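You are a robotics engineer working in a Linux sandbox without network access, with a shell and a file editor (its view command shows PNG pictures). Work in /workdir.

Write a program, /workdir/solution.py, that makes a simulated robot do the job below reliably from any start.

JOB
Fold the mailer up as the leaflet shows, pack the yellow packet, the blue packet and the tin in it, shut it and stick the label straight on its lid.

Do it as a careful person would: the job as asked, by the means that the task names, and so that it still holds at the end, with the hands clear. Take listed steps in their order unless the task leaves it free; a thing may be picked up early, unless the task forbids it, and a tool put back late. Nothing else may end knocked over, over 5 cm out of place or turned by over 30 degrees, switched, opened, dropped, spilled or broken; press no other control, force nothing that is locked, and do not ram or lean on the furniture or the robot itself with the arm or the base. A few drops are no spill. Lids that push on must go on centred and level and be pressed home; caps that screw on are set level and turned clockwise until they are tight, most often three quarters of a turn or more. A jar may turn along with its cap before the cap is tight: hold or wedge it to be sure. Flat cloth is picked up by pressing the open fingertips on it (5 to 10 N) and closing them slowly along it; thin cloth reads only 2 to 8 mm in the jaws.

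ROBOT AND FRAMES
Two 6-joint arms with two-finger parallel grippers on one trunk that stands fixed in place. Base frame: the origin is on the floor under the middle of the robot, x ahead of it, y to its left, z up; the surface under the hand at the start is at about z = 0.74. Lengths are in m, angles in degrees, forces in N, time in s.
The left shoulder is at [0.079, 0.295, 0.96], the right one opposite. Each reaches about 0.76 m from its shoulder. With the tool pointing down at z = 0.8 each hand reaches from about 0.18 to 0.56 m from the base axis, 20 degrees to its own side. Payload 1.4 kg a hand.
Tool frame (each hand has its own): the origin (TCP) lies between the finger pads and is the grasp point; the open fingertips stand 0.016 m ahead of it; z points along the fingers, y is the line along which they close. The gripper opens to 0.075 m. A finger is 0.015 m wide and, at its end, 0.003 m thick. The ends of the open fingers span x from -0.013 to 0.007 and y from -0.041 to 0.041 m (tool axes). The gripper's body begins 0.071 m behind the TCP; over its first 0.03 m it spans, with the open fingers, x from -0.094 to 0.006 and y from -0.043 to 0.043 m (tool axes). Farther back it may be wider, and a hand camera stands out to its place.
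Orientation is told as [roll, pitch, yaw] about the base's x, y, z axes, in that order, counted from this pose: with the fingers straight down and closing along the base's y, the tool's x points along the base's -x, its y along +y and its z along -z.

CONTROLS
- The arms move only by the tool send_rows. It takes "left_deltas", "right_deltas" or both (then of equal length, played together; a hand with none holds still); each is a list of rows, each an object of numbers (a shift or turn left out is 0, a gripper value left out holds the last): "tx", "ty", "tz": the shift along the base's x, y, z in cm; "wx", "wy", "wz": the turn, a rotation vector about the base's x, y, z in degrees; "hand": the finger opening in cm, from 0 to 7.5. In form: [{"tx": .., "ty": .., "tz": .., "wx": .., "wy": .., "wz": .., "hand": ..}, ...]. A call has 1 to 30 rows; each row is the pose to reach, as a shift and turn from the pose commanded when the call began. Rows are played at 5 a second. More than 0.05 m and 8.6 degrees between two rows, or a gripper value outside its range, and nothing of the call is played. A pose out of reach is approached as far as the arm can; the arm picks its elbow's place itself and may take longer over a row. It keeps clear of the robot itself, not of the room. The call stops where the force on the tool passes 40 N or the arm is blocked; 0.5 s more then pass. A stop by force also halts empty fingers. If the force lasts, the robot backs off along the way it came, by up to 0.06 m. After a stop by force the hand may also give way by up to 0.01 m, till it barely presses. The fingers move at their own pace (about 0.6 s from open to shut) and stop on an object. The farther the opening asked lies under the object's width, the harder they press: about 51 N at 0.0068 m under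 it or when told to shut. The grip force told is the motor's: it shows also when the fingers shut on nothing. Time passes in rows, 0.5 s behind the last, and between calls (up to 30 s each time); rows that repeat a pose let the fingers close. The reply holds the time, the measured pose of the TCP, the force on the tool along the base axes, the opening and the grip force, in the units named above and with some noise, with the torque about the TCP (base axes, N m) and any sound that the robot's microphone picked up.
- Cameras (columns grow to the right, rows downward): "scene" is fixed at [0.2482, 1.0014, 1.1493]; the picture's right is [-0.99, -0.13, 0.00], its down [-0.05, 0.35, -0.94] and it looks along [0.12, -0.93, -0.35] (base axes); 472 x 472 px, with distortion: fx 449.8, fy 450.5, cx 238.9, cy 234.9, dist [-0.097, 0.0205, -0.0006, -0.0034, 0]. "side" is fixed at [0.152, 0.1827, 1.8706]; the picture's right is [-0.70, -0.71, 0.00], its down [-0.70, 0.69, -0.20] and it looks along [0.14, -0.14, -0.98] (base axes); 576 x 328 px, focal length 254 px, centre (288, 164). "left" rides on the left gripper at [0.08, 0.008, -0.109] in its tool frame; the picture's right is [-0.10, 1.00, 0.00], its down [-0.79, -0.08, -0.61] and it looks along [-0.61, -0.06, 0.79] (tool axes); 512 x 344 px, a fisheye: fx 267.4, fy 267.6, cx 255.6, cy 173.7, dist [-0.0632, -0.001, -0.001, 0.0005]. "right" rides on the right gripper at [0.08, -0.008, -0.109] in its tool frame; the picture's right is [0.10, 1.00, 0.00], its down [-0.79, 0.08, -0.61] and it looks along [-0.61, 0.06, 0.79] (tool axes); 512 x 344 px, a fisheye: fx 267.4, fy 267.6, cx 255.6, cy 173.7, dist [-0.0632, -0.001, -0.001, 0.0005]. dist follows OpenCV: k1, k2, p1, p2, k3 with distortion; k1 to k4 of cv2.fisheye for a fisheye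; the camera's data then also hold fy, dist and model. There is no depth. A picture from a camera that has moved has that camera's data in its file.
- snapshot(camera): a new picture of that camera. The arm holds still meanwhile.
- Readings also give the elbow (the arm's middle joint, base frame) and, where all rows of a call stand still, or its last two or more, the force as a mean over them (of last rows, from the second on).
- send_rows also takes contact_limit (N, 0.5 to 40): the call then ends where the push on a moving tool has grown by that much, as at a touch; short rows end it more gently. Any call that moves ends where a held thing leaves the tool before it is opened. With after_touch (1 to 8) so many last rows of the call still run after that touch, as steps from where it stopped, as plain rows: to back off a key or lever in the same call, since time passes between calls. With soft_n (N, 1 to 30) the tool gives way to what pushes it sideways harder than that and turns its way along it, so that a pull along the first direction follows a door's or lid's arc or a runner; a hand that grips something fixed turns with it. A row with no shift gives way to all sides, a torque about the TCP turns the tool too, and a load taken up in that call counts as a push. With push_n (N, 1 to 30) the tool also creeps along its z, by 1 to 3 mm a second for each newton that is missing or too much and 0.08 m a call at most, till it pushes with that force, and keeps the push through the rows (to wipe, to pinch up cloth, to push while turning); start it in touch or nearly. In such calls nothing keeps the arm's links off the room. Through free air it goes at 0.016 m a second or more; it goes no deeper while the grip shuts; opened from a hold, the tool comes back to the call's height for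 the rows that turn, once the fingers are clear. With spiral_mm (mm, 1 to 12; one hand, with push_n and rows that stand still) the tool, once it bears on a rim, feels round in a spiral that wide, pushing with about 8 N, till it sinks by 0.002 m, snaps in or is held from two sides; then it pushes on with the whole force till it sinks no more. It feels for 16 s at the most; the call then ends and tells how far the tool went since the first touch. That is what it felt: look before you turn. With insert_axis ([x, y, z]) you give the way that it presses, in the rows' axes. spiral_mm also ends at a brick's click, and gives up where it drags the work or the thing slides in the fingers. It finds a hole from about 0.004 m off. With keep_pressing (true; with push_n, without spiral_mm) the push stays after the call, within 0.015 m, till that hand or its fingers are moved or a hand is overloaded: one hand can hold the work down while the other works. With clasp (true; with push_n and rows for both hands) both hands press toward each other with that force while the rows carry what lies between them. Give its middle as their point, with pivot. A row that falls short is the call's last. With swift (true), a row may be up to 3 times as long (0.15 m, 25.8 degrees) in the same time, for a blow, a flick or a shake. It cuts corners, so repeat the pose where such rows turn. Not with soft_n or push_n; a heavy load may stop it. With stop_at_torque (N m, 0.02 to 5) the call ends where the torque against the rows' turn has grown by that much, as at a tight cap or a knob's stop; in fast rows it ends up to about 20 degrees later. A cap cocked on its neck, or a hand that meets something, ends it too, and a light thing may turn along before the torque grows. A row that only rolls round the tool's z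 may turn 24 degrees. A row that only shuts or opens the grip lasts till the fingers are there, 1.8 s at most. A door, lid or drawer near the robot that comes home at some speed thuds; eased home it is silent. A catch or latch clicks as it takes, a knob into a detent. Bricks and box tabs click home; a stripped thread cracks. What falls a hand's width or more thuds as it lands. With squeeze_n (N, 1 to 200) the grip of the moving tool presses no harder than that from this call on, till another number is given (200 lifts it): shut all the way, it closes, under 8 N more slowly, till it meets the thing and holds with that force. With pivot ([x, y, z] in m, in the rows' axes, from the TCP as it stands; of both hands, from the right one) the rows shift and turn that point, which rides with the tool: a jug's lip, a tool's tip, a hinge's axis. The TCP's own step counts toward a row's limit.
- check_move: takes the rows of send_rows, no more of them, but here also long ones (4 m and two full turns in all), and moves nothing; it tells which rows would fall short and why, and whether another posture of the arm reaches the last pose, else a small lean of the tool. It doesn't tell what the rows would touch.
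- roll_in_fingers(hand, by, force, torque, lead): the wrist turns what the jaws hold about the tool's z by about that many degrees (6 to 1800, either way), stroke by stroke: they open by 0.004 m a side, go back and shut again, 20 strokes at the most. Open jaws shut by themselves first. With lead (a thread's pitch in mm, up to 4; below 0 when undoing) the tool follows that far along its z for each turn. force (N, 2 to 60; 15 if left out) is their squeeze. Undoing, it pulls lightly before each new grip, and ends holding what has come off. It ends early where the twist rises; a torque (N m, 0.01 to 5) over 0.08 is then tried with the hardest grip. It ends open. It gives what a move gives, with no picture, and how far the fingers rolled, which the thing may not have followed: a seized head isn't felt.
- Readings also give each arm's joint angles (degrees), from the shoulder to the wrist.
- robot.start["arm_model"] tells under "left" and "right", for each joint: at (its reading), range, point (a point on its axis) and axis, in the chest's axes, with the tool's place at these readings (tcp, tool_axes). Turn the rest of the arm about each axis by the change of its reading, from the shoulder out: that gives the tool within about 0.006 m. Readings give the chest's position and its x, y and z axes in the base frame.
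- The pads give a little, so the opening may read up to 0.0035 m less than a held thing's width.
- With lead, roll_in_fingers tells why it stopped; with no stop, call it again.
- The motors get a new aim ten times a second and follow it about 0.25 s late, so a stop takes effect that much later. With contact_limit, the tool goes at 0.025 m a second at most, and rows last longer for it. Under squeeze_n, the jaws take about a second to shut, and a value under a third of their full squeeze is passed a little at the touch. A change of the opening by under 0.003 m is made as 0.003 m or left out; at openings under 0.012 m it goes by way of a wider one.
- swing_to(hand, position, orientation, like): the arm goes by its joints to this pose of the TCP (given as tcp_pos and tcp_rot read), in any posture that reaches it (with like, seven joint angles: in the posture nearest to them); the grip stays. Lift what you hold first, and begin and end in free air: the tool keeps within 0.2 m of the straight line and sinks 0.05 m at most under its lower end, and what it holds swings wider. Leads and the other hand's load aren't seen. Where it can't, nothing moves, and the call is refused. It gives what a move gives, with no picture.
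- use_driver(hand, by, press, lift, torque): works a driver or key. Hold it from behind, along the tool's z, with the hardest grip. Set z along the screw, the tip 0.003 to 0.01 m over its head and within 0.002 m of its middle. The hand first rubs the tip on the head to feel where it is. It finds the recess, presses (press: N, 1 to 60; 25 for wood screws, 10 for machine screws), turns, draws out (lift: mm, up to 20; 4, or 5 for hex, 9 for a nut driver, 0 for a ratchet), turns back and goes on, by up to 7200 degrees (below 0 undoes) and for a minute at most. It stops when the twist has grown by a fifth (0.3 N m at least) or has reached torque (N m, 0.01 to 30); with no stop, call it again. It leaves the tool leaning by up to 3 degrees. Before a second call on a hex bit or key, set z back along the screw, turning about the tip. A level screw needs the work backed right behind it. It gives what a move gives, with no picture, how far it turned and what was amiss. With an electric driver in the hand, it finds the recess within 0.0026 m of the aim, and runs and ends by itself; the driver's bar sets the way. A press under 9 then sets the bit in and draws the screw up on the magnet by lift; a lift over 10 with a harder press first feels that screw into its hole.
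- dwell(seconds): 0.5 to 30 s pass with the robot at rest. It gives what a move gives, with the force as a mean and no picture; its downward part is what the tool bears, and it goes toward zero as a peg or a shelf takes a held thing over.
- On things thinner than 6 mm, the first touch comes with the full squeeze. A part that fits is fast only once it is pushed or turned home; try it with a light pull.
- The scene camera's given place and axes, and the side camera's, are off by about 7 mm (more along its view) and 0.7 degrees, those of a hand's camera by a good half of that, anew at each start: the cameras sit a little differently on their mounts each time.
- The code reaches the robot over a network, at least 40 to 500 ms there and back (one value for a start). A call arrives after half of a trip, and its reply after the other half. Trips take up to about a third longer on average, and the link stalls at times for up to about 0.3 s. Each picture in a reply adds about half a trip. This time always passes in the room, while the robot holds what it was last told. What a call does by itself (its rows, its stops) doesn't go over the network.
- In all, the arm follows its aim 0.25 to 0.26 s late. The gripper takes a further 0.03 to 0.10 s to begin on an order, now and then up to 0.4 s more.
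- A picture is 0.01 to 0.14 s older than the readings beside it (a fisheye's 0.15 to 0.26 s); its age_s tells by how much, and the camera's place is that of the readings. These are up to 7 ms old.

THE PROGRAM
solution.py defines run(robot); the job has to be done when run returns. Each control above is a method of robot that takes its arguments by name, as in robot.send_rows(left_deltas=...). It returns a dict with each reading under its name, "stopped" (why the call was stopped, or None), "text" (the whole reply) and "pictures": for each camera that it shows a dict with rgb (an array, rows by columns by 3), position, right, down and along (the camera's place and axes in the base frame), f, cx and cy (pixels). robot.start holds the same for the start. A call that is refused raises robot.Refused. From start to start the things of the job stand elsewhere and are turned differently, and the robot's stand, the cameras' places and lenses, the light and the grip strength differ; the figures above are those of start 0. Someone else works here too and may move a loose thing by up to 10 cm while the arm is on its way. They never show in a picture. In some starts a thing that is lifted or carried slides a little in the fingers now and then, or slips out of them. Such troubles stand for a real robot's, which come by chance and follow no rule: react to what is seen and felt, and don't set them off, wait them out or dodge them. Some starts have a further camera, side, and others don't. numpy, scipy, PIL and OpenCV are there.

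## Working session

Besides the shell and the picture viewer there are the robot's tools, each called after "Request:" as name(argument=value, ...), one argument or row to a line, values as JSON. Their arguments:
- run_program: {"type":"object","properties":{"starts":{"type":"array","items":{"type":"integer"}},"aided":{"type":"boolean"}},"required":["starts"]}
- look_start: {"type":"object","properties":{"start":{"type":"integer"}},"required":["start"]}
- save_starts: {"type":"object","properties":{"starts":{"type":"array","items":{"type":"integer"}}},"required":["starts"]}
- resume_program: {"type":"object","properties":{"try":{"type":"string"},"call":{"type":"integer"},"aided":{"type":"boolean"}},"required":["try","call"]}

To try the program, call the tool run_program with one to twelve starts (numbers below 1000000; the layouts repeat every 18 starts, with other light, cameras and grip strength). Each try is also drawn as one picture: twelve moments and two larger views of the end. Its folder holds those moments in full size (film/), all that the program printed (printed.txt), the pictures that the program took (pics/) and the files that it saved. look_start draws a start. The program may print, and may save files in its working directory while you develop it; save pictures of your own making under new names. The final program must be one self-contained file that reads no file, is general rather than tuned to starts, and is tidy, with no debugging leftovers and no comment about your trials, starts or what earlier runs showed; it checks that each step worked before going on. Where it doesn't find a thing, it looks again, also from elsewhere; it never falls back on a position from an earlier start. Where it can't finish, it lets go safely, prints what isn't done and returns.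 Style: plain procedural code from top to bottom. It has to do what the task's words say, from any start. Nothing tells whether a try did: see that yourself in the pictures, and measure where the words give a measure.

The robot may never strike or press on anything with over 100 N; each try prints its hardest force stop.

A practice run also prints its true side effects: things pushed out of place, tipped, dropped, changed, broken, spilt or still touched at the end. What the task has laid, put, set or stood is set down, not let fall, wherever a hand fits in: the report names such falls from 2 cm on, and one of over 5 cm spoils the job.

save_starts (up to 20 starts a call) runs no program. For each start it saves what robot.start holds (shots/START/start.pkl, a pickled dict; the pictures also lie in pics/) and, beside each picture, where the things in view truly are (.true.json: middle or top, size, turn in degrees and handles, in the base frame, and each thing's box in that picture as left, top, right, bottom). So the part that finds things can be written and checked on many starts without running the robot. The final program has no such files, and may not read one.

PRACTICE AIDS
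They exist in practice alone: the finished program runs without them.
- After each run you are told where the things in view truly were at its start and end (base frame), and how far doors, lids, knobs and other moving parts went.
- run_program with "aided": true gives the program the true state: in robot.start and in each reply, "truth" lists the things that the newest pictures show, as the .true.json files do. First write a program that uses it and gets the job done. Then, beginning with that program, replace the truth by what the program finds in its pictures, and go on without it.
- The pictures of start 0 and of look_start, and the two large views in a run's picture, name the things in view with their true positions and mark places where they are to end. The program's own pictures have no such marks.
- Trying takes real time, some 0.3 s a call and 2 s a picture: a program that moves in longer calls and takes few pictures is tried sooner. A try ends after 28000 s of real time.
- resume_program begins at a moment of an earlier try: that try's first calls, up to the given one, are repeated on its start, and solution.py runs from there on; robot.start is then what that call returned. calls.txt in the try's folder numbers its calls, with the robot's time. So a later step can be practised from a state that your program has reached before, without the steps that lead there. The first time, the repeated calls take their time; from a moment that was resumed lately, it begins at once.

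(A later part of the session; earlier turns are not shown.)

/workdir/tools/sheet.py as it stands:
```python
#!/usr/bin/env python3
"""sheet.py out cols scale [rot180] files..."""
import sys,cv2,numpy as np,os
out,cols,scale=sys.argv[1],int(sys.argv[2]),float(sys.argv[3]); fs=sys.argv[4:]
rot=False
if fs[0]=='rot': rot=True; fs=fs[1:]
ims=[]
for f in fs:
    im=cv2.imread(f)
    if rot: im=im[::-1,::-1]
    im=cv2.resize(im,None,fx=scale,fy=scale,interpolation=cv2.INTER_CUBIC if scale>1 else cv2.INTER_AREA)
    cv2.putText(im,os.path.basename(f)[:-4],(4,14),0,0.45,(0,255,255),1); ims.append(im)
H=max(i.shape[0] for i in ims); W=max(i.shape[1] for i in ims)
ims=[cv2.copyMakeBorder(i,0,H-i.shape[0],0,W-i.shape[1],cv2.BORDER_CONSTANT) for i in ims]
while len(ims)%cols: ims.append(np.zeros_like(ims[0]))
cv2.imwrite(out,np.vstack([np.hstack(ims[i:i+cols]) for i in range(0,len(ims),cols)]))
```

Request:
run_program(
  starts=[142,143,147,150,151,152,153,154,155,156],
  aided=true,
)

```text
start 142: the program ran to its end; ended at 1213 s after 595 calls; force stops 0; side effects: none; picture: runs/072_start142/film.png
truly, at the start (base frame, m): mailer middle [0.341, 0.116, 0.741], turned -55.0 degrees; packet middle [0.309, 0.427, 0.748], turned 106.0 degrees; mailer inside top [0.345, 0.118, 0.743], turned -55.0 degrees; packet middle [0.395, 0.484, 0.748], turned -99.0 degrees; tin middle [0.527, 0.416, 0.748], turned 35.0 degrees; label middle [0.425, -0.234, 0.815], turned -127.0 degrees; mailer front wall middle [0.267, 0.065, 0.741], turned to -0.0 degrees (shut 90.0, open 0.0); mailer right front ear middle [0.331, -0.027, 0.741], turned to -0.0 degrees (shut 90.0, open 0.0); mailer left inner wall middle [0.224, 0.286, 0.741], turned to 0.0 degrees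 (shut 90.0, open 0.0); mailer left wall top middle [0.246, 0.254, 0.741], turned to 0.0 degrees (shut 90.0, open 0.0); mailer left back ear middle [0.351, 0.258, 0.741], turned to 0.0 degrees (shut 90.0, open 0.0); mailer left front ear middle [0.205, 0.157, 0.741], turned to -0.0 degrees (shut 90.0, open 0.0); mailer right outer wall middle [0.414, 0.011, 0.741], turned to -0.0 degrees (shut 90.0, open 0.0); mailer left outer wall middle [0.269, 0.221, 0.741], turned to -0.0 degrees (shut 90.0, open 0.0); mailer left lid wing middle [0.428, 0.305, 0.741], turned to 0.0 degrees (shut 90.0, open 0.0); mailer right wall top middle [0.436, -0.022, 0.741], turned to 0.0 degrees (shut 90.0, open 0.0)
truly, at the end (base frame, m): mailer middle [0.368, -0.032, 0.741], turned -80.0 degrees; packet middle [0.378, -0.03, 0.751], turned -78.0 degrees; packet middle [0.393, -0.024, 0.783], turned 100.0 degrees; tin middle [0.394, -0.021, 0.767], turned -80.0 degrees; label middle [0.371, -0.043, 0.814], turned -81.0 degrees; label feeder middle [0.455, -0.257, 0.777], turned -127.0 degrees; mailer right wall top middle [0.384, -0.118, 0.815], turned to 89.6 degrees (shut 90.0, open 0.0); mailer right outer wall middle [0.384, -0.121, 0.778], turned to 89.6 degrees (shut 90.0, open 0.0); mailer right inner wall middle [0.383, -0.114, 0.779], turned to 89.8 degrees (shut 90.0, open 0.0); mailer right lid wing middle [0.384, -0.11, 0.785], turned to 89.2 degrees (shut 90.0, open 0.0); mailer right back ear middle [0.412, -0.113, 0.776], turned to 89.5 degrees (shut 90.0, open 0.0); mailer lid middle [0.369, -0.032, 0.812], turned to 91.3 degrees (shut 90.0, open 0.0); mailer front wall middle [0.315, -0.041, 0.778], turned to 89.3 degrees (shut 90.0, open 0.0); mailer tuck flap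 middle [0.318, -0.041, 0.777], turned to 88.3 degrees (shut 90.0, open 0.0); mailer left wall top middle [0.353, 0.055, 0.815], turned to 88.1 degrees (shut 90.0, open 0.0); mailer left outer wall middle [0.353, 0.058, 0.778], turned to 89.6 degrees (shut 90.0, open 0.0)
truly, parts that move: mailer front wall turns from 90 (shut) to 0 (open) degrees: -0 at the start, -0 to 141 on the way, 89.3 at the end; mailer right front ear turns from 90 (shut) to 0 (open) degrees: -0 at the start, -9.8 to 165.5 on the way, 89.5 at the end; mailer left inner wall turns from 90 (shut) to 0 (open) degrees: 0 at the start, 0 to 110.7 on the way, 91.3 at the end; mailer left wall top turns from 90 (shut) to 0 (open) degrees: 0 at the start, 0 to 98.6 on the way, 88.1 at the end; mailer left back ear turns from 90 (shut) to 0 (open) degrees: 0 at the start, -9.4 to 163.1 on the way, 89.5 at the end; mailer left front ear turns from 90 (shut) to 0 (open) degrees: -0 at the start, -9.8 to 166.8 on the way, 89.5 at the end; mailer right outer wall turns from 90 (shut) to 0 (open) degrees: -0 at the start, -0.2 to 90.4 on the way, 89.6 at the end; mailer left outer wall turns from 90 (shut) to 0 (open) degrees: -0 at the start, -0.2 to 90.4 on the way, 89.6 at the end
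['The mailer is folded, packed, shut and labelled.'] t 1211.4

start 143: the program ran to its end; ended at 1245 s after 563 calls; force stops 0; side effects: none; picture: runs/072_start143/film.png
truly, at the start (base frame, m): mailer middle [0.535, 0.04, 0.741], turned 66.0 degrees; packet middle [0.366, 0.504, 0.748], turned 88.0 degrees; mailer inside top [0.531, 0.042, 0.743], turned 66.0 degrees; packet middle [0.496, 0.531, 0.748], turned 57.0 degrees; tin middle [0.667, 0.393, 0.748], turned 80.0 degrees; label middle [0.532, -0.321, 0.815], turned -107.0 degrees; mailer left lid wing middle [0.328, 0.016, 0.741], turned to 0.0 degrees (shut 90.0, open 0.0); mailer left back ear middle [0.408, -0.025, 0.741], turned to 0.0 degrees (shut 90.0, open 0.0); mailer lid middle [0.371, 0.114, 0.741], turned to -0.0 degrees (shut 90.0, open 0.0); mailer tuck flap middle [0.293, 0.149, 0.741], turned to -0.0 degrees (shut 90.0, open 0.0); mailer left wall top middle [0.466, -0.113, 0.741], turned to 0.0 degrees (shut 90.0, open 0.0); mailer left inner wall middle [0.45, -0.148, 0.741], turned to 0.0 degrees (shut 90.0, open 0.0); mailer back wall middle [0.452, 0.077, 0.741], turned to -0.0 degrees (shut 90.0, open 0.0); mailer left outer wall middle [0.483, -0.076, 0.741], turned to -0.0 degrees (shut 90.0, open 0.0); mailer right lid wing middle [0.415, 0.211, 0.741], turned to 0.0 degrees (shut 90.0, open 0.0); mailer left front ear middle [0.57, -0.098, 0.741], turned to -0.0 degrees (shut 90.0, open 0.0)
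truly, at the end (base frame, m): mailer middle [0.44, -0.069, 0.741], turned -83.0 degrees; packet middle [0.437, -0.068, 0.751], turned -82.0 degrees; mailer inside top [0.444, -0.069, 0.743], turned -83.0 degrees; packet middle [0.433, -0.069, 0.783], turned -80.0 degrees; tin middle [0.428, -0.069, 0.767], turned -81.0 degrees; label middle [0.439, -0.084, 0.814], turned -83.0 degrees; mailer right wall top middle [0.45, -0.157, 0.815], turned to 88.9 degrees (shut 90.0, open 0.0); mailer right front ear middle [0.42, -0.16, 0.777], turned to 89.5 degrees (shut 90.0, open 0.0); label feeder middle [0.568, -0.332, 0.777], turned -107.0 degrees; mailer right outer wall middle [0.451, -0.16, 0.778], turned to 89.6 degrees (shut 90.0, open 0.0); mailer right inner wall middle [0.45, -0.153, 0.779], turned to 90.5 degrees (shut 90.0, open 0.0); mailer right lid wing middle [0.451, -0.146, 0.785], turned to 94.8 degrees (shut 90.0, open 0.0); mailer right back ear middle [0.479, -0.153, 0.776], turned to 89.5 degrees (shut 90.0, open 0.0); mailer front wall middle [0.386, -0.076, 0.778], turned to 89.3 degrees (shut 90.0, open 0.0); mailer tuck flap middle [0.389, -0.076, 0.777], turned to 88.2 degrees (shut 90.0, open 0.0); mailer lid middle [0.44, -0.069, 0.812], turned to 91.5 degrees (shut 90.0, open 0.0)
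truly, parts that move: mailer left lid wing turns from 90 (shut) to 0 (open) degrees: 0 at the start, -0.9 to 161.7 on the way, 93.5 at the end; mailer left back ear turns from 90 (shut) to 0 (open) degrees: 0 at the start, -7.1 to 162.8 on the way, 89.5 at the end; mailer lid turns from 90 (shut) to 0 (open) degrees: -0 at the start, -49.5 to 91.5 on the way, 91.5 at the end; mailer tuck flap turns from 90 (shut) to 0 (open) degrees: -0 at the start, -1.4 to 137.9 on the way, 88.2 at the end; mailer left wall top turns from 90 (shut) to 0 (open) degrees: 0 at the start, -0.1 to 99.2 on the way, 88.4 at the end; mailer left inner wall turns from 90 (shut) to 0 (open) degrees: 0 at the start, 0 to 110.1 on the way, 91 at the end; mailer back wall turns from 90 (shut) to 0 (open) degrees: -0 at the start, -0.1 to 139.7 on the way, 91 at the end; mailer left outer wall turns from 90 (shut) to 0 (open) degrees: -0 at the start, -0.1 to 90.4 on the way, 89.6 at the end
['The mailer is folded, packed, shut and labelled.'] t 1242.5

start 147: the program ran to its end; ended at 1325 s after 596 calls; force stops 0; side effects: none; picture: runs/072_start147/film.png
truly, at the start (base frame, m): mailer middle [0.441, -0.024, 0.741], turned -92.0 degrees; packet middle [0.436, 0.342, 0.748], turned -122.0 degrees; mailer inside top [0.445, -0.025, 0.743], turned -92.0 degrees; packet middle [0.651, 0.35, 0.748], turned 132.0 degrees; tin middle [0.702, 0.217, 0.748], turned -32.0 degrees; label middle [0.467, -0.389, 0.815], turned -78.0 degrees; mailer right front ear middle [0.347, -0.132, 0.741], turned to -0.0 degrees (shut 90.0, open 0.0); mailer front wall middle [0.351, -0.021, 0.741], turned to -0.0 degrees (shut 90.0, open 0.0); mailer right outer wall middle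 [0.436, -0.152, 0.741], turned to -0.0 degrees (shut 90.0, open 0.0); mailer right wall top middle [0.434, -0.192, 0.741], turned to 0.0 degrees (shut 90.0, open 0.0); mailer left front ear middle [0.356, 0.09, 0.741], turned to -0.0 degrees (shut 90.0, open 0.0); mailer right inner wall middle [0.433, -0.231, 0.741], turned to 0.0 degrees (shut 90.0, open 0.0); mailer right back ear middle [0.525, -0.139, 0.741], turned to 0.0 degrees (shut 90.0, open 0.0); mailer back wall middle [0.531, -0.028, 0.741], turned to -0.0 degrees (shut 90.0, open 0.0); mailer left outer wall middle [0.446, 0.103, 0.741], turned to -0.0 degrees (shut 90.0, open 0.0); mailer left wall top middle [0.447, 0.143, 0.741], turned to 0.0 degrees (shut 90.0, open 0.0)
truly, at the end (base frame, m): mailer middle [0.48, -0.071, 0.741], turned -66.0 degrees; packet middle [0.475, -0.073, 0.751], turned 116.0 degrees; mailer inside top [0.484, -0.07, 0.743], turned -66.0 degrees; packet middle [0.477, -0.07, 0.767], turned 115.0 degrees; tin middle [0.476, -0.074, 0.783], turned -64.0 degrees; label middle [0.486, -0.09, 0.814], turned -67.0 degrees; label feeder middle [0.504, -0.382, 0.777], turned -78.0 degrees; mailer right front ear middle [0.489, -0.164, 0.777], turned to 89.5 degrees (shut 90.0, open 0.0); mailer right wall top middle [0.517, -0.151, 0.815], turned to 89.7 degrees (shut 90.0, open 0.0); mailer right outer wall middle [0.518, -0.154, 0.778], turned to 89.6 degrees (shut 90.0, open 0.0); mailer right inner wall middle [0.515, -0.148, 0.779], turned to 89.7 degrees (shut 90.0, open 0.0); mailer right lid wing middle [0.514, -0.139, 0.785], turned to 98.2 degrees (shut 90.0, open 0.0); mailer front wall middle [0.431, -0.094, 0.778], turned to 89.3 degrees (shut 90.0, open 0.0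); mailer tuck flap middle [0.434, -0.093, 0.777], turned to 88.2 degrees (shut 90.0, open 0.0); mailer right back ear middle [0.543, -0.139, 0.776], turned to 89.5 degrees (shut 90.0, open 0.0); mailer lid middle [0.481, -0.071, 0.812], turned to 91.5 degrees (shut 90.0, open 0.0)
truly, parts that move: mailer right front ear turns from 90 (shut) to 0 (open) degrees: -0 at the start, -14.1 to 165.4 on the way, 89.5 at the end; mailer front wall turns from 90 (shut) to 0 (open) degrees: -0 at the start, -0 to 142.1 on the way, 89.3 at the end; mailer right outer wall turns from 90 (shut) to 0 (open) degrees: -0 at the start, -0.2 to 90.5 on the way, 89.6 at the end; mailer right wall top turns from 90 (shut) to 0 (open) degrees: 0 at the start, 0 to 93 on the way, 89.7 at the end; mailer left front ear turns from 90 (shut) to 0 (open) degrees: -0 at the start, -14.1 to 162.3 on the way, 89.5 at the end; mailer right inner wall turns from 90 (shut) to 0 (open) degrees: 0 at the start, 0 to 110.7 on the way, 89.7 at the end; mailer right back ear turns from 90 (shut) to 0 (open) degrees: 0 at the start, -10.5 to 168.3 on the way, 89.5 at the end; mailer back wall turns from 90 (shut) to 0 (open) degrees: -0 at the start, -0.1 to 141.3 on the way, 91 at the end
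['The mailer is folded, packed, shut and labelled.'] t 1322.5

start 150: the program ran to its end; ended at 1198 s after 586 calls; force stops 0; side effects: none; picture: runs/072_start150/film.png
truly, at the start (base frame, m): mailer middle [0.408, -0.07, 0.741], turned -80.0 degrees; packet middle [0.383, 0.315, 0.748], turned 112.0 degrees; mailer inside top [0.412, -0.07, 0.743], turned -80.0 degrees; packet middle [0.492, 0.282, 0.748], turned -97.0 degrees; tin middle [0.547, 0.143, 0.748], turned -142.0 degrees; label middle [0.513, -0.341, 0.815], turned -91.0 degrees; mailer left inner wall middle [0.373, 0.133, 0.741], turned to 0.0 degrees (shut 90.0, open 0.0); mailer left wall top middle [0.38, 0.095, 0.741], turned to 0.0 degrees (shut 90.0, open 0.0); mailer left outer wall middle [0.386, 0.055, 0.741], turned to -0.0 degrees (shut 90.0, open 0.0); mailer front wall middle [0.319, -0.086, 0.741], turned to -0.0 degrees (shut 90.0, open 0.0); mailer right front ear middle [0.339, -0.195, 0.741], turned to -0.0 degrees (shut 90.0, open 0.0); mailer left front ear middle [0.301, 0.024, 0.741], turned to -0.0 degrees (shut 90.0, open 0.0); mailer left back ear middle [0.477, 0.055, 0.741], turned to 0.0 degrees (shut 90.0, open 0.0); mailer right outer wall middle [0.43, -0.196, 0.741], turned to -0.0 degrees (shut 90.0, open 0.0); mailer right wall top middle [0.437, -0.235, 0.741], turned to 0.0 degrees (shut 90.0, open 0.0); mailer right inner wall middle [0.443, -0.274, 0.741], turned to 0.0 degrees (shut 90.0, open 0.0)
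truly, at the end (base frame, m): mailer middle [0.446, -0.067, 0.741], turned -83.0 degrees; packet middle [0.445, -0.064, 0.751], turned 97.0 degrees; mailer inside top [0.449, -0.067, 0.743], turned -83.0 degrees; tin middle [0.44, -0.064, 0.783], turned 96.0 degrees; label middle [0.448, -0.085, 0.814], turned -84.0 degrees; label feeder middle [0.551, -0.342, 0.777], turned -91.0 degrees; mailer right wall top middle [0.456, -0.154, 0.815], turned to 89.4 degrees (shut 90.0, open 0.0); mailer right front ear middle [0.426, -0.158, 0.777], turned to 89.5 degrees (shut 90.0, open 0.0); mailer right outer wall middle [0.456, -0.158, 0.778], turned to 89.6 degrees (shut 90.0, open 0.0); mailer right inner wall middle [0.455, -0.15, 0.779], turned to 90.0 degrees (shut 90.0, open 0.0); mailer right lid wing middle [0.456, -0.143, 0.785], turned to 96.8 degrees (shut 90.0, open 0.0); mailer front wall middle [0.391, -0.073, 0.778], turned to 89.3 degrees (shut 90.0, open 0.0); mailer tuck flap middle [0.394, -0.073, 0.777], turned to 88.2 degrees (shut 90.0, open 0.0); mailer lid middle [0.446, -0.067, 0.812], turned to 91.5 degrees (shut 90.0, open 0.0); mailer left wall top middle [0.435, 0.02, 0.815], turned to 88.6 degrees (shut 90.0, open 0.0)
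truly, parts that move: mailer left inner wall turns from 90 (shut) to 0 (open) degrees: 0 at the start, 0 to 102 on the way, 90.9 at the end; mailer left wall top turns from 90 (shut) to 0 (open) degrees: 0 at the start, 0 to 99 on the way, 88.6 at the end; mailer left outer wall turns from 90 (shut) to 0 (open) degrees: -0 at the start, -0.2 to 90.4 on the way, 89.6 at the end; mailer front wall turns from 90 (shut) to 0 (open) degrees: -0 at the start, -0 to 141 on the way, 89.3 at the end; mailer right front ear turns from 90 (shut) to 0 (open) degrees: -0 at the start, -10.6 to 166.2 on the way, 89.5 at the end; mailer left front ear turns from 90 (shut) to 0 (open) degrees: -0 at the start, -10.6 to 166.1 on the way, 89.5 at the end; mailer left back ear turns from 90 (shut) to 0 (open) degrees: 0 at the start, -9.1 to 168 on the way, 89.5 at the end; mailer right outer wall turns from 90 (shut) to 0 (open) degrees: -0 at the start, -0.2 to 90.4 on the way, 89.6 at the end
['The mailer is folded, packed, shut and labelled.'] t 1196.1

start 151: the program ran to its end; ended at 1262 s after 593 calls; force stops 0; side effects: none; picture: runs/072_start151/film.png
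truly, at the start (base frame, m): mailer middle [0.32, 0.102, 0.741], turned -121.0 degrees; packet middle [0.285, 0.443, 0.748], turned 44.0 degrees; mailer inside top [0.324, 0.1, 0.743], turned -121.0 degrees; packet middle [0.414, 0.452, 0.748], turned -63.0 degrees; tin middle [0.599, 0.262, 0.748], turned -149.0 degrees; label middle [0.261, -0.335, 0.815], turned -97.0 degrees; mailer left front ear middle [0.301, 0.243, 0.741], turned to -0.0 degrees (shut 90.0, open 0.0); mailer right outer wall middle [0.255, -0.007, 0.741], turned to -0.0 degrees (shut 90.0, open 0.0); mailer right wall top middle [0.234, -0.042, 0.741], turned to 0.0 degrees (shut 90.0, open 0.0); mailer right back ear middle [0.339, -0.039, 0.741], turned to 0.0 degrees (shut 90.0, open 0.0); mailer right front ear middle [0.187, 0.052, 0.741], turned to -0.0 degrees (shut 90.0, open 0.0); mailer left wall top middle [0.406, 0.245, 0.741], turned to 0.0 degrees (shut 90.0, open 0.0); mailer right inner wall middle [0.214, -0.075, 0.741], turned to 0.0 degrees (shut 90.0, open 0.0); mailer left inner wall middle [0.427, 0.279, 0.741], turned to 0.0 degrees (shut 90.0, open 0.0); mailer left outer wall middle [0.386, 0.211, 0.741], turned to -0.0 degrees (shut 90.0, open 0.0); mailer back wall middle [0.398, 0.055, 0.741], turned to -0.0 degrees (shut 90.0, open 0.0)
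truly, at the end (base frame, m): mailer middle [0.449, -0.049, 0.741], turned -80.0 degrees; packet middle [0.443, -0.05, 0.767], turned -78.0 degrees; packet middle [0.443, -0.051, 0.783], turned 102.0 degrees; tin middle [0.442, -0.051, 0.751], turned 101.0 degrees; label middle [0.445, -0.062, 0.816], turned -92.0 degrees; label feeder middle [0.298, -0.34, 0.777], turned -97.0 degrees; mailer right wall top middle [0.464, -0.136, 0.815], turned to 88.7 degrees (shut 90.0, open 0.0); mailer right front ear middle [0.434, -0.141, 0.777], turned to 89.5 degrees (shut 90.0, open 0.0); mailer right outer wall middle [0.464, -0.139, 0.778], turned to 89.6 degrees (shut 90.0, open 0.0); mailer right inner wall middle [0.463, -0.132, 0.779], turned to 90.8 degrees (shut 90.0, open 0.0); mailer right back ear middle [0.492, -0.131, 0.776], turned to 89.5 degrees (shut 90.0, open 0.0); mailer front wall middle [0.395, -0.059, 0.778], turned to 89.3 degrees (shut 90.0, open 0.0); mailer tuck flap middle [0.398, -0.058, 0.777], turned to 88.2 degrees (shut 90.0, open 0.0); mailer lid middle [0.449, -0.049, 0.812], turned to 91.5 degrees (shut 90.0, open 0.0)
truly, parts that move: mailer left front ear turns from 90 (shut) to 0 (open) degrees: -0 at the start, -11.8 to 166.2 on the way, 89.5 at the end; mailer right outer wall turns from 90 (shut) to 0 (open) degrees: -0 at the start, -0.2 to 90.5 on the way, 89.6 at the end; mailer right wall top turns from 90 (shut) to 0 (open) degrees: 0 at the start, 0 to 91.4 on the way, 88.7 at the end; mailer right back ear turns from 90 (shut) to 0 (open) degrees: 0 at the start, -9.4 to 168.3 on the way, 89.5 at the end; mailer right front ear turns from 90 (shut) to 0 (open) degrees: -0 at the start, -11.8 to 166.4 on the way, 89.5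 at the end; mailer left wall top turns from 90 (shut) to 0 (open) degrees: 0 at the start, -0.1 to 99.1 on the way, 88.7 at the end; mailer right inner wall turns from 90 (shut) to 0 (open) degrees: 0 at the start, 0 to 111.5 on the way, 90.8 at the end; mailer left inner wall turns from 90 (shut) to 0 (open) degrees: 0 at the start, 0 to 110.9 on the way, 90.8 at the end
['Stopped because the label does not lie straight on the lid. Not done: the label.'] t 1261.7

start 152: the program ran to its end; ended at 1064 s after 612 calls; force stops 0; side effects: none; picture: runs/072_start152/film.png
truly, at the start (base frame, m): mailer middle [0.429, 0.017, 0.741], turned -66.0 degrees; packet middle [0.655, 0.414, 0.748], turned -53.0 degrees; mailer inside top [0.433, 0.019, 0.743], turned -66.0 degrees; packet middle [0.39, 0.353, 0.748], turned 107.0 degrees; tin middle [0.636, 0.297, 0.748], turned -7.0 degrees; label middle [0.315, -0.349, 0.815], turned -78.0 degrees; mailer left inner wall middle [0.346, 0.206, 0.741], turned to 0.0 degrees (shut 90.0, open 0.0); mailer left wall top middle [0.362, 0.17, 0.741], turned to 0.0 degrees (shut 90.0, open 0.0); mailer front wall middle [0.347, -0.019, 0.741], turned to -0.0 degrees (shut 90.0, open 0.0); mailer left outer wall middle [0.378, 0.134, 0.741], turned to -0.0 degrees (shut 90.0, open 0.0); mailer right front ear middle [0.392, -0.121, 0.741], turned to -0.0 degrees (shut 90.0, open 0.0); mailer left front ear middle [0.303, 0.083, 0.741], turned to -0.0 degrees (shut 90.0, open 0.0); mailer left back ear middle [0.466, 0.155, 0.741], turned to 0.0 degrees (shut 90.0, open 0.0); mailer right outer wall middle [0.48, -0.1, 0.741], turned to -0.0 degrees (shut 90.0, open 0.0); mailer left lid wing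 middle [0.55, 0.186, 0.741], turned to 0.0 degrees (shut 90.0, open 0.0); mailer right wall top middle [0.496, -0.136, 0.741], turned to 0.0 degrees (shut 90.0, open 0.0)
truly, at the end (base frame, m): mailer middle [0.463, -0.035, 0.741], turned -67.0 degrees; packet middle [0.459, -0.038, 0.767], turned -66.0 degrees; mailer inside top [0.467, -0.033, 0.743], turned -67.0 degrees; packet middle [0.46, -0.038, 0.783], turned -66.0 degrees; tin middle [0.459, -0.038, 0.751], turned -67.0 degrees; label middle [0.468, -0.045, 0.814], turned -67.0 degrees; label feeder middle [0.352, -0.341, 0.777], turned -78.0 degrees; mailer right front ear middle [0.47, -0.127, 0.777], turned to 89.5 degrees (shut 90.0, open 0.0); mailer right wall top middle [0.498, -0.115, 0.815], turned to 89.0 degrees (shut 90.0, open 0.0); mailer right outer wall middle [0.499, -0.118, 0.778], turned to 89.6 degrees (shut 90.0, open 0.0); mailer right inner wall middle [0.496, -0.112, 0.779], turned to 90.4 degrees (shut 90.0, open 0.0); mailer right lid wing middle [0.495, -0.103, 0.786], turned to 98.3 degrees (shut 90.0, open 0.0); mailer front wall middle [0.413, -0.056, 0.778], turned to 89.3 degrees (shut 90.0, open 0.0); mailer tuck flap middle [0.416, -0.055, 0.777], turned to 88.3 degrees (shut 90.0, open 0.0); mailer right back ear middle [0.525, -0.104, 0.776], turned to 89.5 degrees (shut 90.0, open 0.0); mailer lid middle [0.463, -0.035, 0.812], turned to 91.4 degrees (shut 90.0, open 0.0)
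truly, parts that move: mailer left inner wall turns from 90 (shut) to 0 (open) degrees: 0 at the start, 0 to 112.3 on the way, 91.2 at the end; mailer left wall top turns from 90 (shut) to 0 (open) degrees: 0 at the start, 0 to 99.1 on the way, 88.1 at the end; mailer front wall turns from 90 (shut) to 0 (open) degrees: -0 at the start, -0.1 to 140.7 on the way, 89.3 at the end; mailer left outer wall turns from 90 (shut) to 0 (open) degrees: -0 at the start, -0.2 to 90.4 on the way, 89.6 at the end; mailer right front ear turns from 90 (shut) to 0 (open) degrees: -0 at the start, -8.6 to 167 on the way, 89.5 at the end; mailer left front ear turns from 90 (shut) to 0 (open) degrees: -0 at the start, -8.6 to 166.1 on the way, 89.5 at the end; mailer left back ear turns from 90 (shut) to 0 (open) degrees: 0 at the start, -7.8 to 167.8 on the way, 89.5 at the end; mailer right outer wall turns from 90 (shut) to 0 (open) degrees: -0 at the start, -0.2 to 90.4 on the way, 89.6 at the end
['The mailer is folded, packed, shut and labelled.'] t 1063.3

start 153: the program ran to its end; ended at 229 s after 109 calls; force stops 1, the hardest at 48 N; side effects: none; picture: runs/072_start153/film.png
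truly, at the start (base frame, m): mailer middle [0.433, 0.127, 0.741], turned 149.0 degrees; packet middle [0.364, 0.468, 0.748], turned 77.0 degrees; mailer inside top [0.431, 0.124, 0.743], turned 149.0 degrees; packet middle [0.577, 0.328, 0.748], turned 157.0 degrees; tin middle [0.524, 0.553, 0.748], turned 32.0 degrees; label middle [0.372, -0.199, 0.815], turned -118.0 degrees; label feeder middle [0.406, -0.217, 0.777], turned -118.0 degrees; mailer right front ear middle [0.383, 0.261, 0.741], turned to -0.0 degrees (shut 90.0, open 0.0); mailer right inner wall middle [0.256, 0.233, 0.741], turned to -0.0 degrees (shut 90.0, open 0.0); mailer right wall top middle [0.289, 0.213, 0.741], turned to -0.0 degrees (shut 90.0, open 0.0); mailer right outer wall middle [0.324, 0.193, 0.741], turned to -0.0 degrees (shut 90.0, open 0.0); mailer tuck flap middle [0.297, -0.1, 0.741], turned to -0.0 degrees (shut 90.0, open 0.0); mailer front wall middle [0.479, 0.204, 0.741], turned to -0.0 degrees (shut 90.0, open 0.0); mailer left lid wing middle [0.432, -0.081, 0.741], turned to 0.0 degrees (shut 90.0, open 0.0); mailer lid middle [0.341, -0.027, 0.741], turned to -0.0 degrees (shut 90.0, open 0.0); mailer right back ear middle [0.292, 0.108, 0.741], turned to -0.0 degrees (shut 90.0, open 0.0)
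truly, at the end (base frame, m): mailer middle [0.415, 0.191, 0.742], turned 137.0 degrees; packet middle [0.36, 0.52, 0.748], turned 74.0 degrees; mailer inside top [0.413, 0.188, 0.743], turned 137.0 degrees; packet middle [0.554, 0.48, 0.748], turned -151.0 degrees; tin middle [0.524, 0.553, 0.748], turned 32.0 degrees; label middle [0.372, -0.199, 0.815], turned -118.0 degrees; mailer right inner wall middle [0.264, 0.332, 0.741], turned to -0.0 degrees (shut 90.0, open 0.0); mailer right wall top middle [0.293, 0.305, 0.742], turned to -0.0 degrees (shut 90.0, open 0.0); mailer right front ear middle [0.395, 0.332, 0.742], turned to 0.1 degrees (shut 90.0, open 0.0); mailer right outer wall middle [0.322, 0.278, 0.742], turned to -0.0 degrees (shut 90.0, open 0.0); label feeder middle [0.406, -0.217, 0.777], turned -118.0 degrees; mailer right back ear middle [0.273, 0.202, 0.741], turned to -0.1 degrees (shut 90.0, open 0.0); mailer front wall middle [0.477, 0.257, 0.742], turned to 0.0 degrees (shut 90.0, open 0.0); mailer back wall middle [0.353, 0.125, 0.742], turned to -0.0 degrees (shut 90.0, open 0.0); mailer right lid wing middle [0.215, 0.133, 0.742], turned to -0.0 degrees (shut 90.0, open 0.0); mailer left front ear middle [0.557, 0.18, 0.742], turned to 0.1 degrees (shut 90.0, open 0.0)
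truly, parts that move: mailer right front ear turns from 90 (shut) to 0 (open) degrees: -0 at the start, -0 to 0.1 on the way, 0.1 at the end; mailer right inner wall turns from 90 (shut) to 0 (open) degrees: -0 at the start, -0 to -0 on the way, -0 at the end; mailer right wall top turns from 90 (shut) to 0 (open) degrees: -0 at the start, -0 to -0 on the way, -0 at the end; mailer right outer wall turns from 90 (shut) to 0 (open) degrees: -0 at the start, -0 to -0 on the way, -0 at the end; mailer tuck flap turns from 90 (shut) to 0 (open) degrees: -0 at the start, -0.1 to -0 on the way, -0 at the end; mailer front wall turns from 90 (shut) to 0 (open) degrees: -0 at the start, -0 to -0 on the way, 0 at the end; mailer left lid wing turns from 90 (shut) to 0 (open) degrees: 0 at the start, 0 to 0.1 on the way, 0.1 at the end; mailer lid turns from 90 (shut) to 0 (open) degrees: -0 at the start, -0 to -0 on the way, -0 at the end
["Stopped because the blank cannot be turned from where it lies. Not done: turning the blank, the front and back walls, turning the mailer, the side walls, packing, the lid's flaps, shutting, the label."] t 228.9

start 154: the program ran to its end; ended at 1016 s after 576 calls; force stops 0; side effects: none; picture: runs/072_start154/film.png
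truly, at the start (base frame, m): mailer middle [0.318, 0.043, 0.741], turned -89.0 degrees; packet middle [0.545, 0.334, 0.748], turned -162.0 degrees; mailer inside top [0.322, 0.043, 0.743], turned -89.0 degrees; packet middle [0.43, 0.455, 0.748], turned -149.0 degrees; tin middle [0.568, 0.236, 0.748], turned 177.0 degrees; label middle [0.268, -0.288, 0.815], turned -102.0 degrees; mailer left inner wall middle [0.315, 0.249, 0.741], turned to 0.0 degrees (shut 90.0, open 0.0); mailer right front ear middle [0.23, -0.07, 0.741], turned to -0.0 degrees (shut 90.0, open 0.0); mailer front wall middle [0.228, 0.041, 0.741], turned to -0.0 degrees (shut 90.0, open 0.0); mailer right outer wall middle [0.32, -0.085, 0.741], turned to -0.0 degrees (shut 90.0, open 0.0); mailer left wall top middle [0.315, 0.21, 0.741], turned to 0.0 degrees (shut 90.0, open 0.0); mailer right wall top middle [0.32, -0.125, 0.741], turned to 0.0 degrees (shut 90.0, open 0.0); mailer left outer wall middle [0.316, 0.17, 0.741], turned to -0.0 degrees (shut 90.0, open 0.0); mailer right back ear middle [0.409, -0.067, 0.741], turned to 0.0 degrees (shut 90.0, open 0.0); mailer right inner wall middle [0.321, -0.164, 0.741], turned to 0.0 degrees (shut 90.0, open 0.0); mailer back wall middle [0.408, 0.044, 0.741], turned to -0.0 degrees (shut 90.0, open 0.0)
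truly, at the end (base frame, m): mailer middle [0.424, -0.072, 0.741], turned -81.0 degrees; packet middle [0.421, -0.07, 0.751], turned 98.0 degrees; mailer inside top [0.428, -0.071, 0.743], turned -81.0 degrees; tin middle [0.418, -0.07, 0.767], turned 99.0 degrees; label middle [0.423, -0.088, 0.814], turned -82.0 degrees; label feeder middle [0.305, -0.296, 0.777], turned -102.0 degrees; mailer right wall top middle [0.437, -0.159, 0.815], turned to 89.0 degrees (shut 90.0, open 0.0); mailer right front ear middle [0.407, -0.163, 0.777], turned to 89.5 degrees (shut 90.0, open 0.0); mailer right outer wall middle [0.437, -0.162, 0.778], turned to 89.6 degrees (shut 90.0, open 0.0); mailer right inner wall middle [0.436, -0.155, 0.779], turned to 90.4 degrees (shut 90.0, open 0.0); mailer right lid wing middle [0.437, -0.147, 0.785], turned to 96.1 degrees (shut 90.0, open 0.0); mailer right back ear middle [0.466, -0.154, 0.776], turned to 89.5 degrees (shut 90.0, open 0.0); mailer front wall middle [0.37, -0.08, 0.778], turned to 89.3 degrees (shut 90.0, open 0.0); mailer tuck flap middle [0.373, -0.08, 0.777], turned to 88.2 degrees (shut 90.0, open 0.0); mailer lid middle [0.424, -0.072, 0.812], turned to 91.5 degrees (shut 90.0, open 0.0); mailer left wall top middle [0.41, 0.015, 0.815], turned to 88.2 degrees (shut 90.0, open 0.0)
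truly, parts that move: mailer left inner wall turns from 90 (shut) to 0 (open) degrees: 0 at the start, 0 to 108.3 on the way, 91.1 at the end; mailer right front ear turns from 90 (shut) to 0 (open) degrees: -0 at the start, -14.6 to 166 on the way, 89.5 at the end; mailer front wall turns from 90 (shut) to 0 (open) degrees: -0 at the start, -0 to 142.2 on the way, 89.3 at the end; mailer right outer wall turns from 90 (shut) to 0 (open) degrees: -0 at the start, -0.2 to 90.4 on the way, 89.6 at the end; mailer left wall top turns from 90 (shut) to 0 (open) degrees: 0 at the start, 0 to 98.7 on the way, 88.2 at the end; mailer right wall top turns from 90 (shut) to 0 (open) degrees: 0 at the start, 0 to 93.7 on the way, 89 at the end; mailer left outer wall turns from 90 (shut) to 0 (open) degrees: -0 at the start, -0.2 to 90.4 on the way, 89.6 at the end; mailer right back ear turns from 90 (shut) to 0 (open) degrees: 0 at the start, -9 to 167 on the way, 89.5 at the end
['The mailer is folded, packed, shut and labelled.'] t 1015.3

start 155: the program ran to its end; ended at 1251 s after 615 calls; force stops 0; side effects: none; picture: runs/072_start155/film.png
truly, at the start (base frame, m): mailer middle [0.533, -0.013, 0.741], turned 61.0 degrees; packet middle [0.494, 0.351, 0.748], turned 68.0 degrees; mailer inside top [0.53, -0.011, 0.743], turned 61.0 degrees; packet middle [0.715, 0.333, 0.748], turned 73.0 degrees; tin middle [0.676, 0.487, 0.748], turned 86.0 degrees; label middle [0.467, -0.322, 0.815], turned -115.0 degrees; mailer left lid wing middle [0.325, -0.019, 0.741], turned to 0.0 degrees (shut 90.0, open 0.0); mailer left back ear middle [0.401, -0.067, 0.741], turned to 0.0 degrees (shut 90.0, open 0.0); mailer lid middle [0.377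, 0.074, 0.741], turned to -0.0 degrees (shut 90.0, open 0.0); mailer tuck flap middle [0.302, 0.116, 0.741], turned to -0.0 degrees (shut 90.0, open 0.0); mailer back wall middle [0.454, 0.031, 0.741], turned to -0.0 degrees (shut 90.0, open 0.0); mailer left wall top middle [0.452, -0.159, 0.741], turned to 0.0 degrees (shut 90.0, open 0.0); mailer left outer wall middle [0.471, -0.124, 0.741], turned to -0.0 degrees (shut 90.0, open 0.0); mailer left inner wall middle [0.433, -0.193, 0.741], turned to 0.0 degrees (shut 90.0, open 0.0); mailer right lid wing middle [0.429, 0.167, 0.741], turned to 0.0 degrees (shut 90.0, open 0.0); mailer right back ear middle [0.51, 0.128, 0.741], turned to 0.0 degrees (shut 90.0, open 0.0)
truly, at the end (base frame, m): mailer middle [0.433, -0.064, 0.741], turned -82.0 degrees; packet middle [0.43, -0.061, 0.767], turned -84.0 degrees; mailer inside top [0.437, -0.063, 0.743], turned -82.0 degrees; packet middle [0.429, -0.06, 0.751], turned -83.0 degrees; tin middle [0.429, -0.059, 0.783], turned -83.0 degrees; label middle [0.427, -0.079, 0.814], turned -83.0 degrees; label feeder middle [0.502, -0.339, 0.777], turned -115.0 degrees; mailer right wall top middle [0.445, -0.15, 0.815], turned to 88.7 degrees (shut 90.0, open 0.0); mailer right front ear middle [0.415, -0.154, 0.777], turned to 89.5 degrees (shut 90.0, open 0.0); mailer right outer wall middle [0.445, -0.154, 0.778], turned to 89.6 degrees (shut 90.0, open 0.0); mailer right inner wall middle [0.444, -0.147, 0.779], turned to 90.7 degrees (shut 90.0, open 0.0); mailer right lid wing middle [0.445, -0.139, 0.785], turned to 95.6 degrees (shut 90.0, open 0.0); mailer right back ear middle [0.474, -0.146, 0.776], turned to 89.5 degrees (shut 90.0, open 0.0); mailer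 front wall middle [0.379, -0.071, 0.778], turned to 89.3 degrees (shut 90.0, open 0.0); mailer tuck flap middle [0.382, -0.07, 0.777], turned to 88.2 degrees (shut 90.0, open 0.0); mailer lid middle [0.433, -0.064, 0.812], turned to 91.5 degrees (shut 90.0, open 0.0)
truly, parts that move: mailer left lid wing turns from 90 (shut) to 0 (open) degrees: 0 at the start, -0.8 to 161.8 on the way, 93.3 at the end; mailer left back ear turns from 90 (shut) to 0 (open) degrees: 0 at the start, -6.9 to 162.2 on the way, 89.5 at the end; mailer lid turns from 90 (shut) to 0 (open) degrees: -0 at the start, -50 to 91.5 on the way, 91.5 at the end; mailer tuck flap turns from 90 (shut) to 0 (open) degrees: -0 at the start, -0 to 138.1 on the way, 88.2 at the end; mailer back wall turns from 90 (shut) to 0 (open) degrees: -0 at the start, -0 to 139.6 on the way, 91 at the end; mailer left wall top turns from 90 (shut) to 0 (open) degrees: 0 at the start, 0 to 99.2 on the way, 88.7 at the end; mailer left outer wall turns from 90 (shut) to 0 (open) degrees: -0 at the start, -0.4 to 90.4 on the way, 89.6 at the end; mailer left inner wall turns from 90 (shut) to 0 (open) degrees: 0 at the start, 0 to 103 on the way, 90.7 at the end
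['The mailer is folded, packed, shut and labelled.'] t 1249.8

start 156: the program ran to its end; ended at 1133 s after 575 calls; force stops 0; side effects: none; picture: runs/072_start156/film.png
truly, at the start (base frame, m): mailer middle [0.479, 0.087, 0.741], turned 94.0 degrees; packet middle [0.342, 0.298, 0.748], turned 53.0 degrees; mailer inside top [0.475, 0.087, 0.743], turned 94.0 degrees; packet middle [0.609, 0.45, 0.748], turned -10.0 degrees; tin middle [0.614, 0.371, 0.748], turned -1.0 degrees; label middle [0.418, -0.37, 0.815], turned -119.0 degrees; mailer left lid wing middle [0.308, -0.031, 0.741], turned to 0.0 degrees (shut 90.0, open 0.0); mailer lid middle [0.3, 0.075, 0.741], turned to -0.0 degrees (shut 90.0, open 0.0); mailer tuck flap middle [0.215, 0.07, 0.741], turned to -0.0 degrees (shut 90.0, open 0.0); mailer left back ear middle [0.398, -0.03, 0.741], turned to 0.0 degrees (shut 90.0, open 0.0); mailer back wall middle [0.389, 0.081, 0.741], turned to -0.0 degrees (shut 90.0, open 0.0); mailer right lid wing middle [0.294, 0.182, 0.741], turned to 0.0 degrees (shut 90.0, open 0.0); mailer left outer wall middle [0.488, -0.04, 0.741], turned to -0.0 degrees (shut 90.0, open 0.0); mailer left wall top middle [0.49, -0.08, 0.741], turned to 0.0 degrees (shut 90.0, open 0.0); mailer left inner wall middle [0.493, -0.119, 0.741], turned to 0.0 degrees (shut 90.0, open 0.0); mailer right back ear middle [0.383, 0.192, 0.741], turned to 0.0 degrees (shut 90.0, open 0.0)
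truly, at the end (base frame, m): mailer middle [0.442, -0.065, 0.741], turned -85.0 degrees; packet middle [0.436, -0.063, 0.783], turned -83.0 degrees; mailer inside top [0.446, -0.064, 0.743], turned -85.0 degrees; packet middle [0.44, -0.062, 0.751], turned -84.0 degrees; tin middle [0.436, -0.061, 0.767], turned -84.0 degrees; label middle [0.442, -0.079, 0.814], turned -85.0 degrees; label feeder middle [0.451, -0.389, 0.777], turned -119.0 degrees; mailer right wall top middle [0.449, -0.152, 0.815], turned to 89.2 degrees (shut 90.0, open 0.0); mailer right front ear middle [0.419, -0.155, 0.777], turned to 89.5 degrees (shut 90.0, open 0.0); mailer right outer wall middle [0.449, -0.156, 0.778], turned to 89.6 degrees (shut 90.0, open 0.0); mailer right inner wall middle [0.448, -0.148, 0.779], turned to 90.2 degrees (shut 90.0, open 0.0); mailer right lid wing middle [0.45, -0.141, 0.785], turned to 95.9 degrees (shut 90.0, open 0.0); mailer right back ear middle [0.478, -0.15, 0.776], turned to 89.5 degrees (shut 90.0, open 0.0); mailer front wall middle [0.388, -0.069, 0.778], turned to 89.3 degrees (shut 90.0, open 0.0); mailer tuck flap middle [0.391, -0.069, 0.777], turned to 88.2 degrees (shut 90.0, open 0.0); mailer lid middle [0.442, -0.065, 0.812], turned to 91.5 degrees (shut 90.0, open 0.0)
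truly, parts that move: mailer left lid wing turns from 90 (shut) to 0 (open) degrees: 0 at the start, -0.6 to 162.6 on the way, 93.6 at the end; mailer lid turns from 90 (shut) to 0 (open) degrees: -0 at the start, -49.9 to 91.5 on the way, 91.5 at the end; mailer tuck flap turns from 90 (shut) to 0 (open) degrees: -0 at the start, -0 to 141.5 on the way, 88.2 at the end; mailer left back ear turns from 90 (shut) to 0 (open) degrees: 0 at the start, -8.6 to 164.8 on the way, 89.5 at the end; mailer back wall turns from 90 (shut) to 0 (open) degrees: -0 at the start, -0.1 to 140.4 on the way, 91 at the end; mailer right lid wing turns from 90 (shut) to 0 (open) degrees: 0 at the start, 0 to 167 on the way, 95.9 at the end; mailer left outer wall turns from 90 (shut) to 0 (open) degrees: -0 at the start, -0.2 to 90.4 on the way, 89.6 at the end; mailer left wall top turns from 90 (shut) to 0 (open) degrees: 0 at the start, 0 to 99 on the way, 88.3 at the end
['The mailer is folded, packed, shut and labelled.'] t 1131.2
```

```bash
cd /workdir
grep -v '^!!' runs/072_start153/log.txt | sed -n '/CK clear_goods/,$p' | cut -c1-190; for s in 151 154; do echo == $s; sed -n '/CK pushed/,$p' runs/072_start$s/log.txt | grep -v fit_label | cut -c1-150; done
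```

```text
CK clear_goods 74
#DBG stroke [  0.435   0.137 150.453] [  0.435   0.197 145.604] {'left': ((-42, -126, 90), -1), 'right': ((-42, 297.5, 270), -1)}
LOC 1 t174 share 0.87 doubt 1.3 moved 2,1,-0 err 1.7,0.8,-0.2 t0 
#DBG stop [] stopped in row 3 (right hand): the force on the tool passed its limit at 48 N (the readings are from after the stop); the commanded pose is now the measured one
landed l t180 -39,-124,6 e 2,2,2 F 2,0,5 w15.7  |433 127 741 149 t0
landed r t180 -35,290,-1 e 8,-8,-3 F 2,2,13 w16.3  |433 127 741 149 t0
clasped l t182 -39,-119,6 e 2,-1,2 F -2,-4,2 w15.7  |433 127 742 149 t0
clasped r t182 -34,288,-1 e 9,-2,-3 F 3,8,15 w16.0  |433 127 742 149 t0
led l t185 -43,-111,6 e -2,7,2 F 2,-0,2 w15.7  |435 176 742 151 t0
led r t185 -51,297,0 e -8,8,-2 F -2,6,8 w16.3  |435 176 742 151 t0
led l t187 -36,-118,6 e 6,0,2 F 2,-3,3 w15.7  |437 182 741 148 t0
led r t187 -53,289,0 e -10,-0,-2 F -3,5,3 w16.6  |437 182 741 148 t0
LOC 2 t191 share 0.92 doubt 1.2 moved -5,-3,3 err -0.7,-0.2,-0.1 t0 
#DBG stroke [  0.441   0.197 148.38 ] [ 0.438  0.125 39.609] {'left': ((137.5, 86, 180), -1), 'right': ((-137.5, 86, 0), 1)}
LOC 3 t198 share 0.89 doubt 1.0 moved 0,1,-0 err -0.3,0.4,-0.1 t0 
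landed l t202 144,88,3 e 6,1,1 F 2,0,5 w15.4  |439 187 742 147 t0
landed r t202 -132,78,5 e 6,-9,0 F 0,1,5 w16.3  |439 187 742 147 t0
clasped l t204 117,81,6 e -12,-6,4 F 3,0,2 w15.7  |436 190 741 148 t0
clasped r t204 -124,75,6 e 6,-11,1 F -3,-0,4 w16.3  |436 190 741 148 t0
led l t207 115,80,6 e -15,-7,4 F 0,-0,-0 w15.7  |412 195 742 137 t0
led r t207 -108,73,5 e 22,-14,0 F -0,-2,3 w16.3  |412 195 742 137 t0
LOC 4 t211 share 0.94 doubt 1.0 moved 28,13,10 err -0.1,-1.7,-0.3 t0 
#DBG slipped
Stopped because the blank cannot be turned from where it lies. Not done: turning the blank, the front and back walls, turning the mailer, the side walls, packing, the lid's flaps, shutting, 
== 151
CK pushed 538
#DBG way (1, -20) 3.4568862123267614 [  0.4367  -0.0622 -81.4671]
hover t1140 w74.8 near -1,-51.9,45.5 far 21,64 lab [ 0.  0. -0.] -97.0 0 [-1.  1.]
hooked t1150 w74.8 near -1,-30.1,8.9 far 42,27 lab [ 1.  4. 12.] -97.0 1 [ 0. 23.]
off t1166 w0.3 near -1,32.5,112.5 far 33,113 lab [ 1. 33. 92.] -97.0 77 [ 47. 136.]
#DBG spots 0.44298792
LOC 46 t1171 share 0.94 doubt 1.7 moved -2,1,0 err -2.8,0.8,0.2 t0 
label above t1175 w0.30 [0.458, -0.058, 0.885] [ 11.  18. 145.] yaw -80.0/-80 tilt 63 [0.845, 0.925]
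label laid t1183 w0.30 [0.445, -0.061, 0.831] [12.  5. 91.] yaw -80.0/-80 tilt 7 [0.816, 0.846]
label lifted t1195 w74.50 [0.445, -0.062, 0.814] [12. -5. 74.] yaw -91.0/-80 tilt 3 [0.813, 0.816]
label pressed t1240 w0.00 [0.445, -0.062, 0.816] [12. -6. 76.] yaw -92.0/-80 tilt 3 [0.811, 0.82]
#DBG stuck 0.95010316 [  0.0157   0.0037 -13.    ]
Stopped because the label does not lie straight on the lid. Not done: the label.
== 154
CK pushed 524
#DBG way (1, 0) 20.0 [  0.4285  -0.0677 -81.8006]
hover t921 w75.1 near 1,-52.3,45.5 far 21,64 lab [ 0.  0. -0.] -102.0 0 [-1.  1.]
hooked t930 w75.1 near -2,-33.0,4.4 far 40,22 lab [ 0.  3. 10.] -102.0 0 [ 0. 20.]
off t945 w0.3 near -2,30.8,107.3 far 31,107 lab [-1. 33. 89.] -102.0 78 [ 45. 133.]
#DBG spots 0.4262731
LOC 45 t949 share 0.95 doubt 1.3 moved -5,2,0 err 1.5,1.8,0.1 t0 
label above t950 w0.30 [0.436, -0.087, 0.885] [ 16.  17. 145.] yaw -83.0/-83 tilt 63 [0.845, 0.925]
label laid t957 w0.30 [0.421, -0.089, 0.831] [16.  2. 91.] yaw -83.0/-83 tilt 11 [0.814, 0.847]
label lifted t968 w75.10 [0.423, -0.088, 0.814] [16. -3. 74.] yaw -82.0/-81 tilt 3 [0.812, 0.816]
label pressed t1006 w0.00 [0.423, -0.088, 0.814] [16. -3. 74.] yaw -82.0/-81 tilt 3 [0.812, 0.816]
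#DBG stuck 0.9677465 [0.0147 0.0039 1.    ]
LOC 46 t1015 share 0.94 doubt 1.6 moved -3,6,1 err 3.0,-1.4,-0.7 t0 lid 88(1)/92
CK label_mailer 576
The mailer is folded, packed, shut and labelled.
```

```bash
cd /workdir; ls runs/072_start151/pics | tail -32 | grep png | tr '\n' ' '; python3 tools/sheet.py tmp/a.png 3 0.8 $(ls runs/072_start151/pics/*right.png | tail -10 | head -9)
```

```text
561_scene.png 564_right.png 570_left.png 571_right.png 572_scene.png 575_right.png 579_right.png 584_right.png 586_left.png 587_right.png 588_scene.png 590_right.png 593_right.png 598_right.png 620_right.png 622_right.png 
```

```bash
cd /workdir; P=runs/072_start151/pics; Q=runs/072_start154/pics; python3 tools/sheet.py tmp/a.png 3 0.8 $P/590_right.png $P/593_right.png $P/598_right.png $P/620_right.png $P/622_right.png $(ls $Q/*right.png | tail -2 | head -1); for s in 142 143 147 150 152 155 156; do echo $s $(grep -h 'DBG way\|label laid\|label lifted\|label pressed\|stuck' runs/072_start$s/log.txt | sed 's/.*\] \[\(.*\)\] yaw/[\1] yaw/; s/\[  *0\.[34].*//; s/tilt.*//' | tr '\n' ';'); done
```

```text
142 #DBG way (1, 0) 20.0 ;[11. 9. 90.] yaw -80.0/-79 ;[10. 0. 74.] yaw -81.0/-80 ;[11. 1. 74.] yaw -81.0/-80 ;#DBG stuck 0.96930933 [ 0.0157 0.0109 -1. ];
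143 #DBG way (1, 5) 19.0 ;[14. 5. 89.] yaw -83.0/-83 ;[15. -3. 74.] yaw -83.0/-83 ;[15. -3. 74.] yaw -83.0/-83 ;#DBG stuck 0.96499944 [0.0153 0.009 1. ];
147 #DBG way (-1, 0) 20.0 ;[19. 4. 88.] yaw -65.0/-64 ;[20. -2. 74.] yaw -67.0/-66 ;[20. -2. 74.] yaw -67.0/-66 ;#DBG stuck 0.96808875 [ 0.0133 0.0098 -2. ];
150 #DBG way (1, 0) 20.0 ;[18. 8. 88.] yaw -82.0/-82 ;[18. -0. 74.] yaw -84.0/-83 ;[18. -0. 74.] yaw -84.0/-83 ;#DBG stuck 0.96162236 [ 0.0158 0.0108 -0. ];
152 #DBG way (-1, 0) 20.0 ;[12. 8. 87.] yaw -64.0/-64 ;[11. 1. 75.] yaw -67.0/-67 ;[11. 1. 74.] yaw -67.0/-67 ;#DBG stuck 0.9652086 [ 0.009 0.0146 -2. ];
155 #DBG way (1, 0) 20.0 ;[15. -0. 92.] yaw -83.0/-82 ;[14. -8. 74.] yaw -83.0/-82 ;[14. -8. 74.] yaw -83.0/-82 ;#DBG stuck 0.9667564 [ 0.015 -0.0011 0. ];
156 #DBG way (1, 0) 20.0 ;[14. 7. 89.] yaw -82.0/-82 ;[14. -0. 74.] yaw -85.0/-85 ;[14. -1. 74.] yaw -85.0/-85 ;#DBG stuck 0.96167207 [ 0.0142 0.007 -1. ];
```

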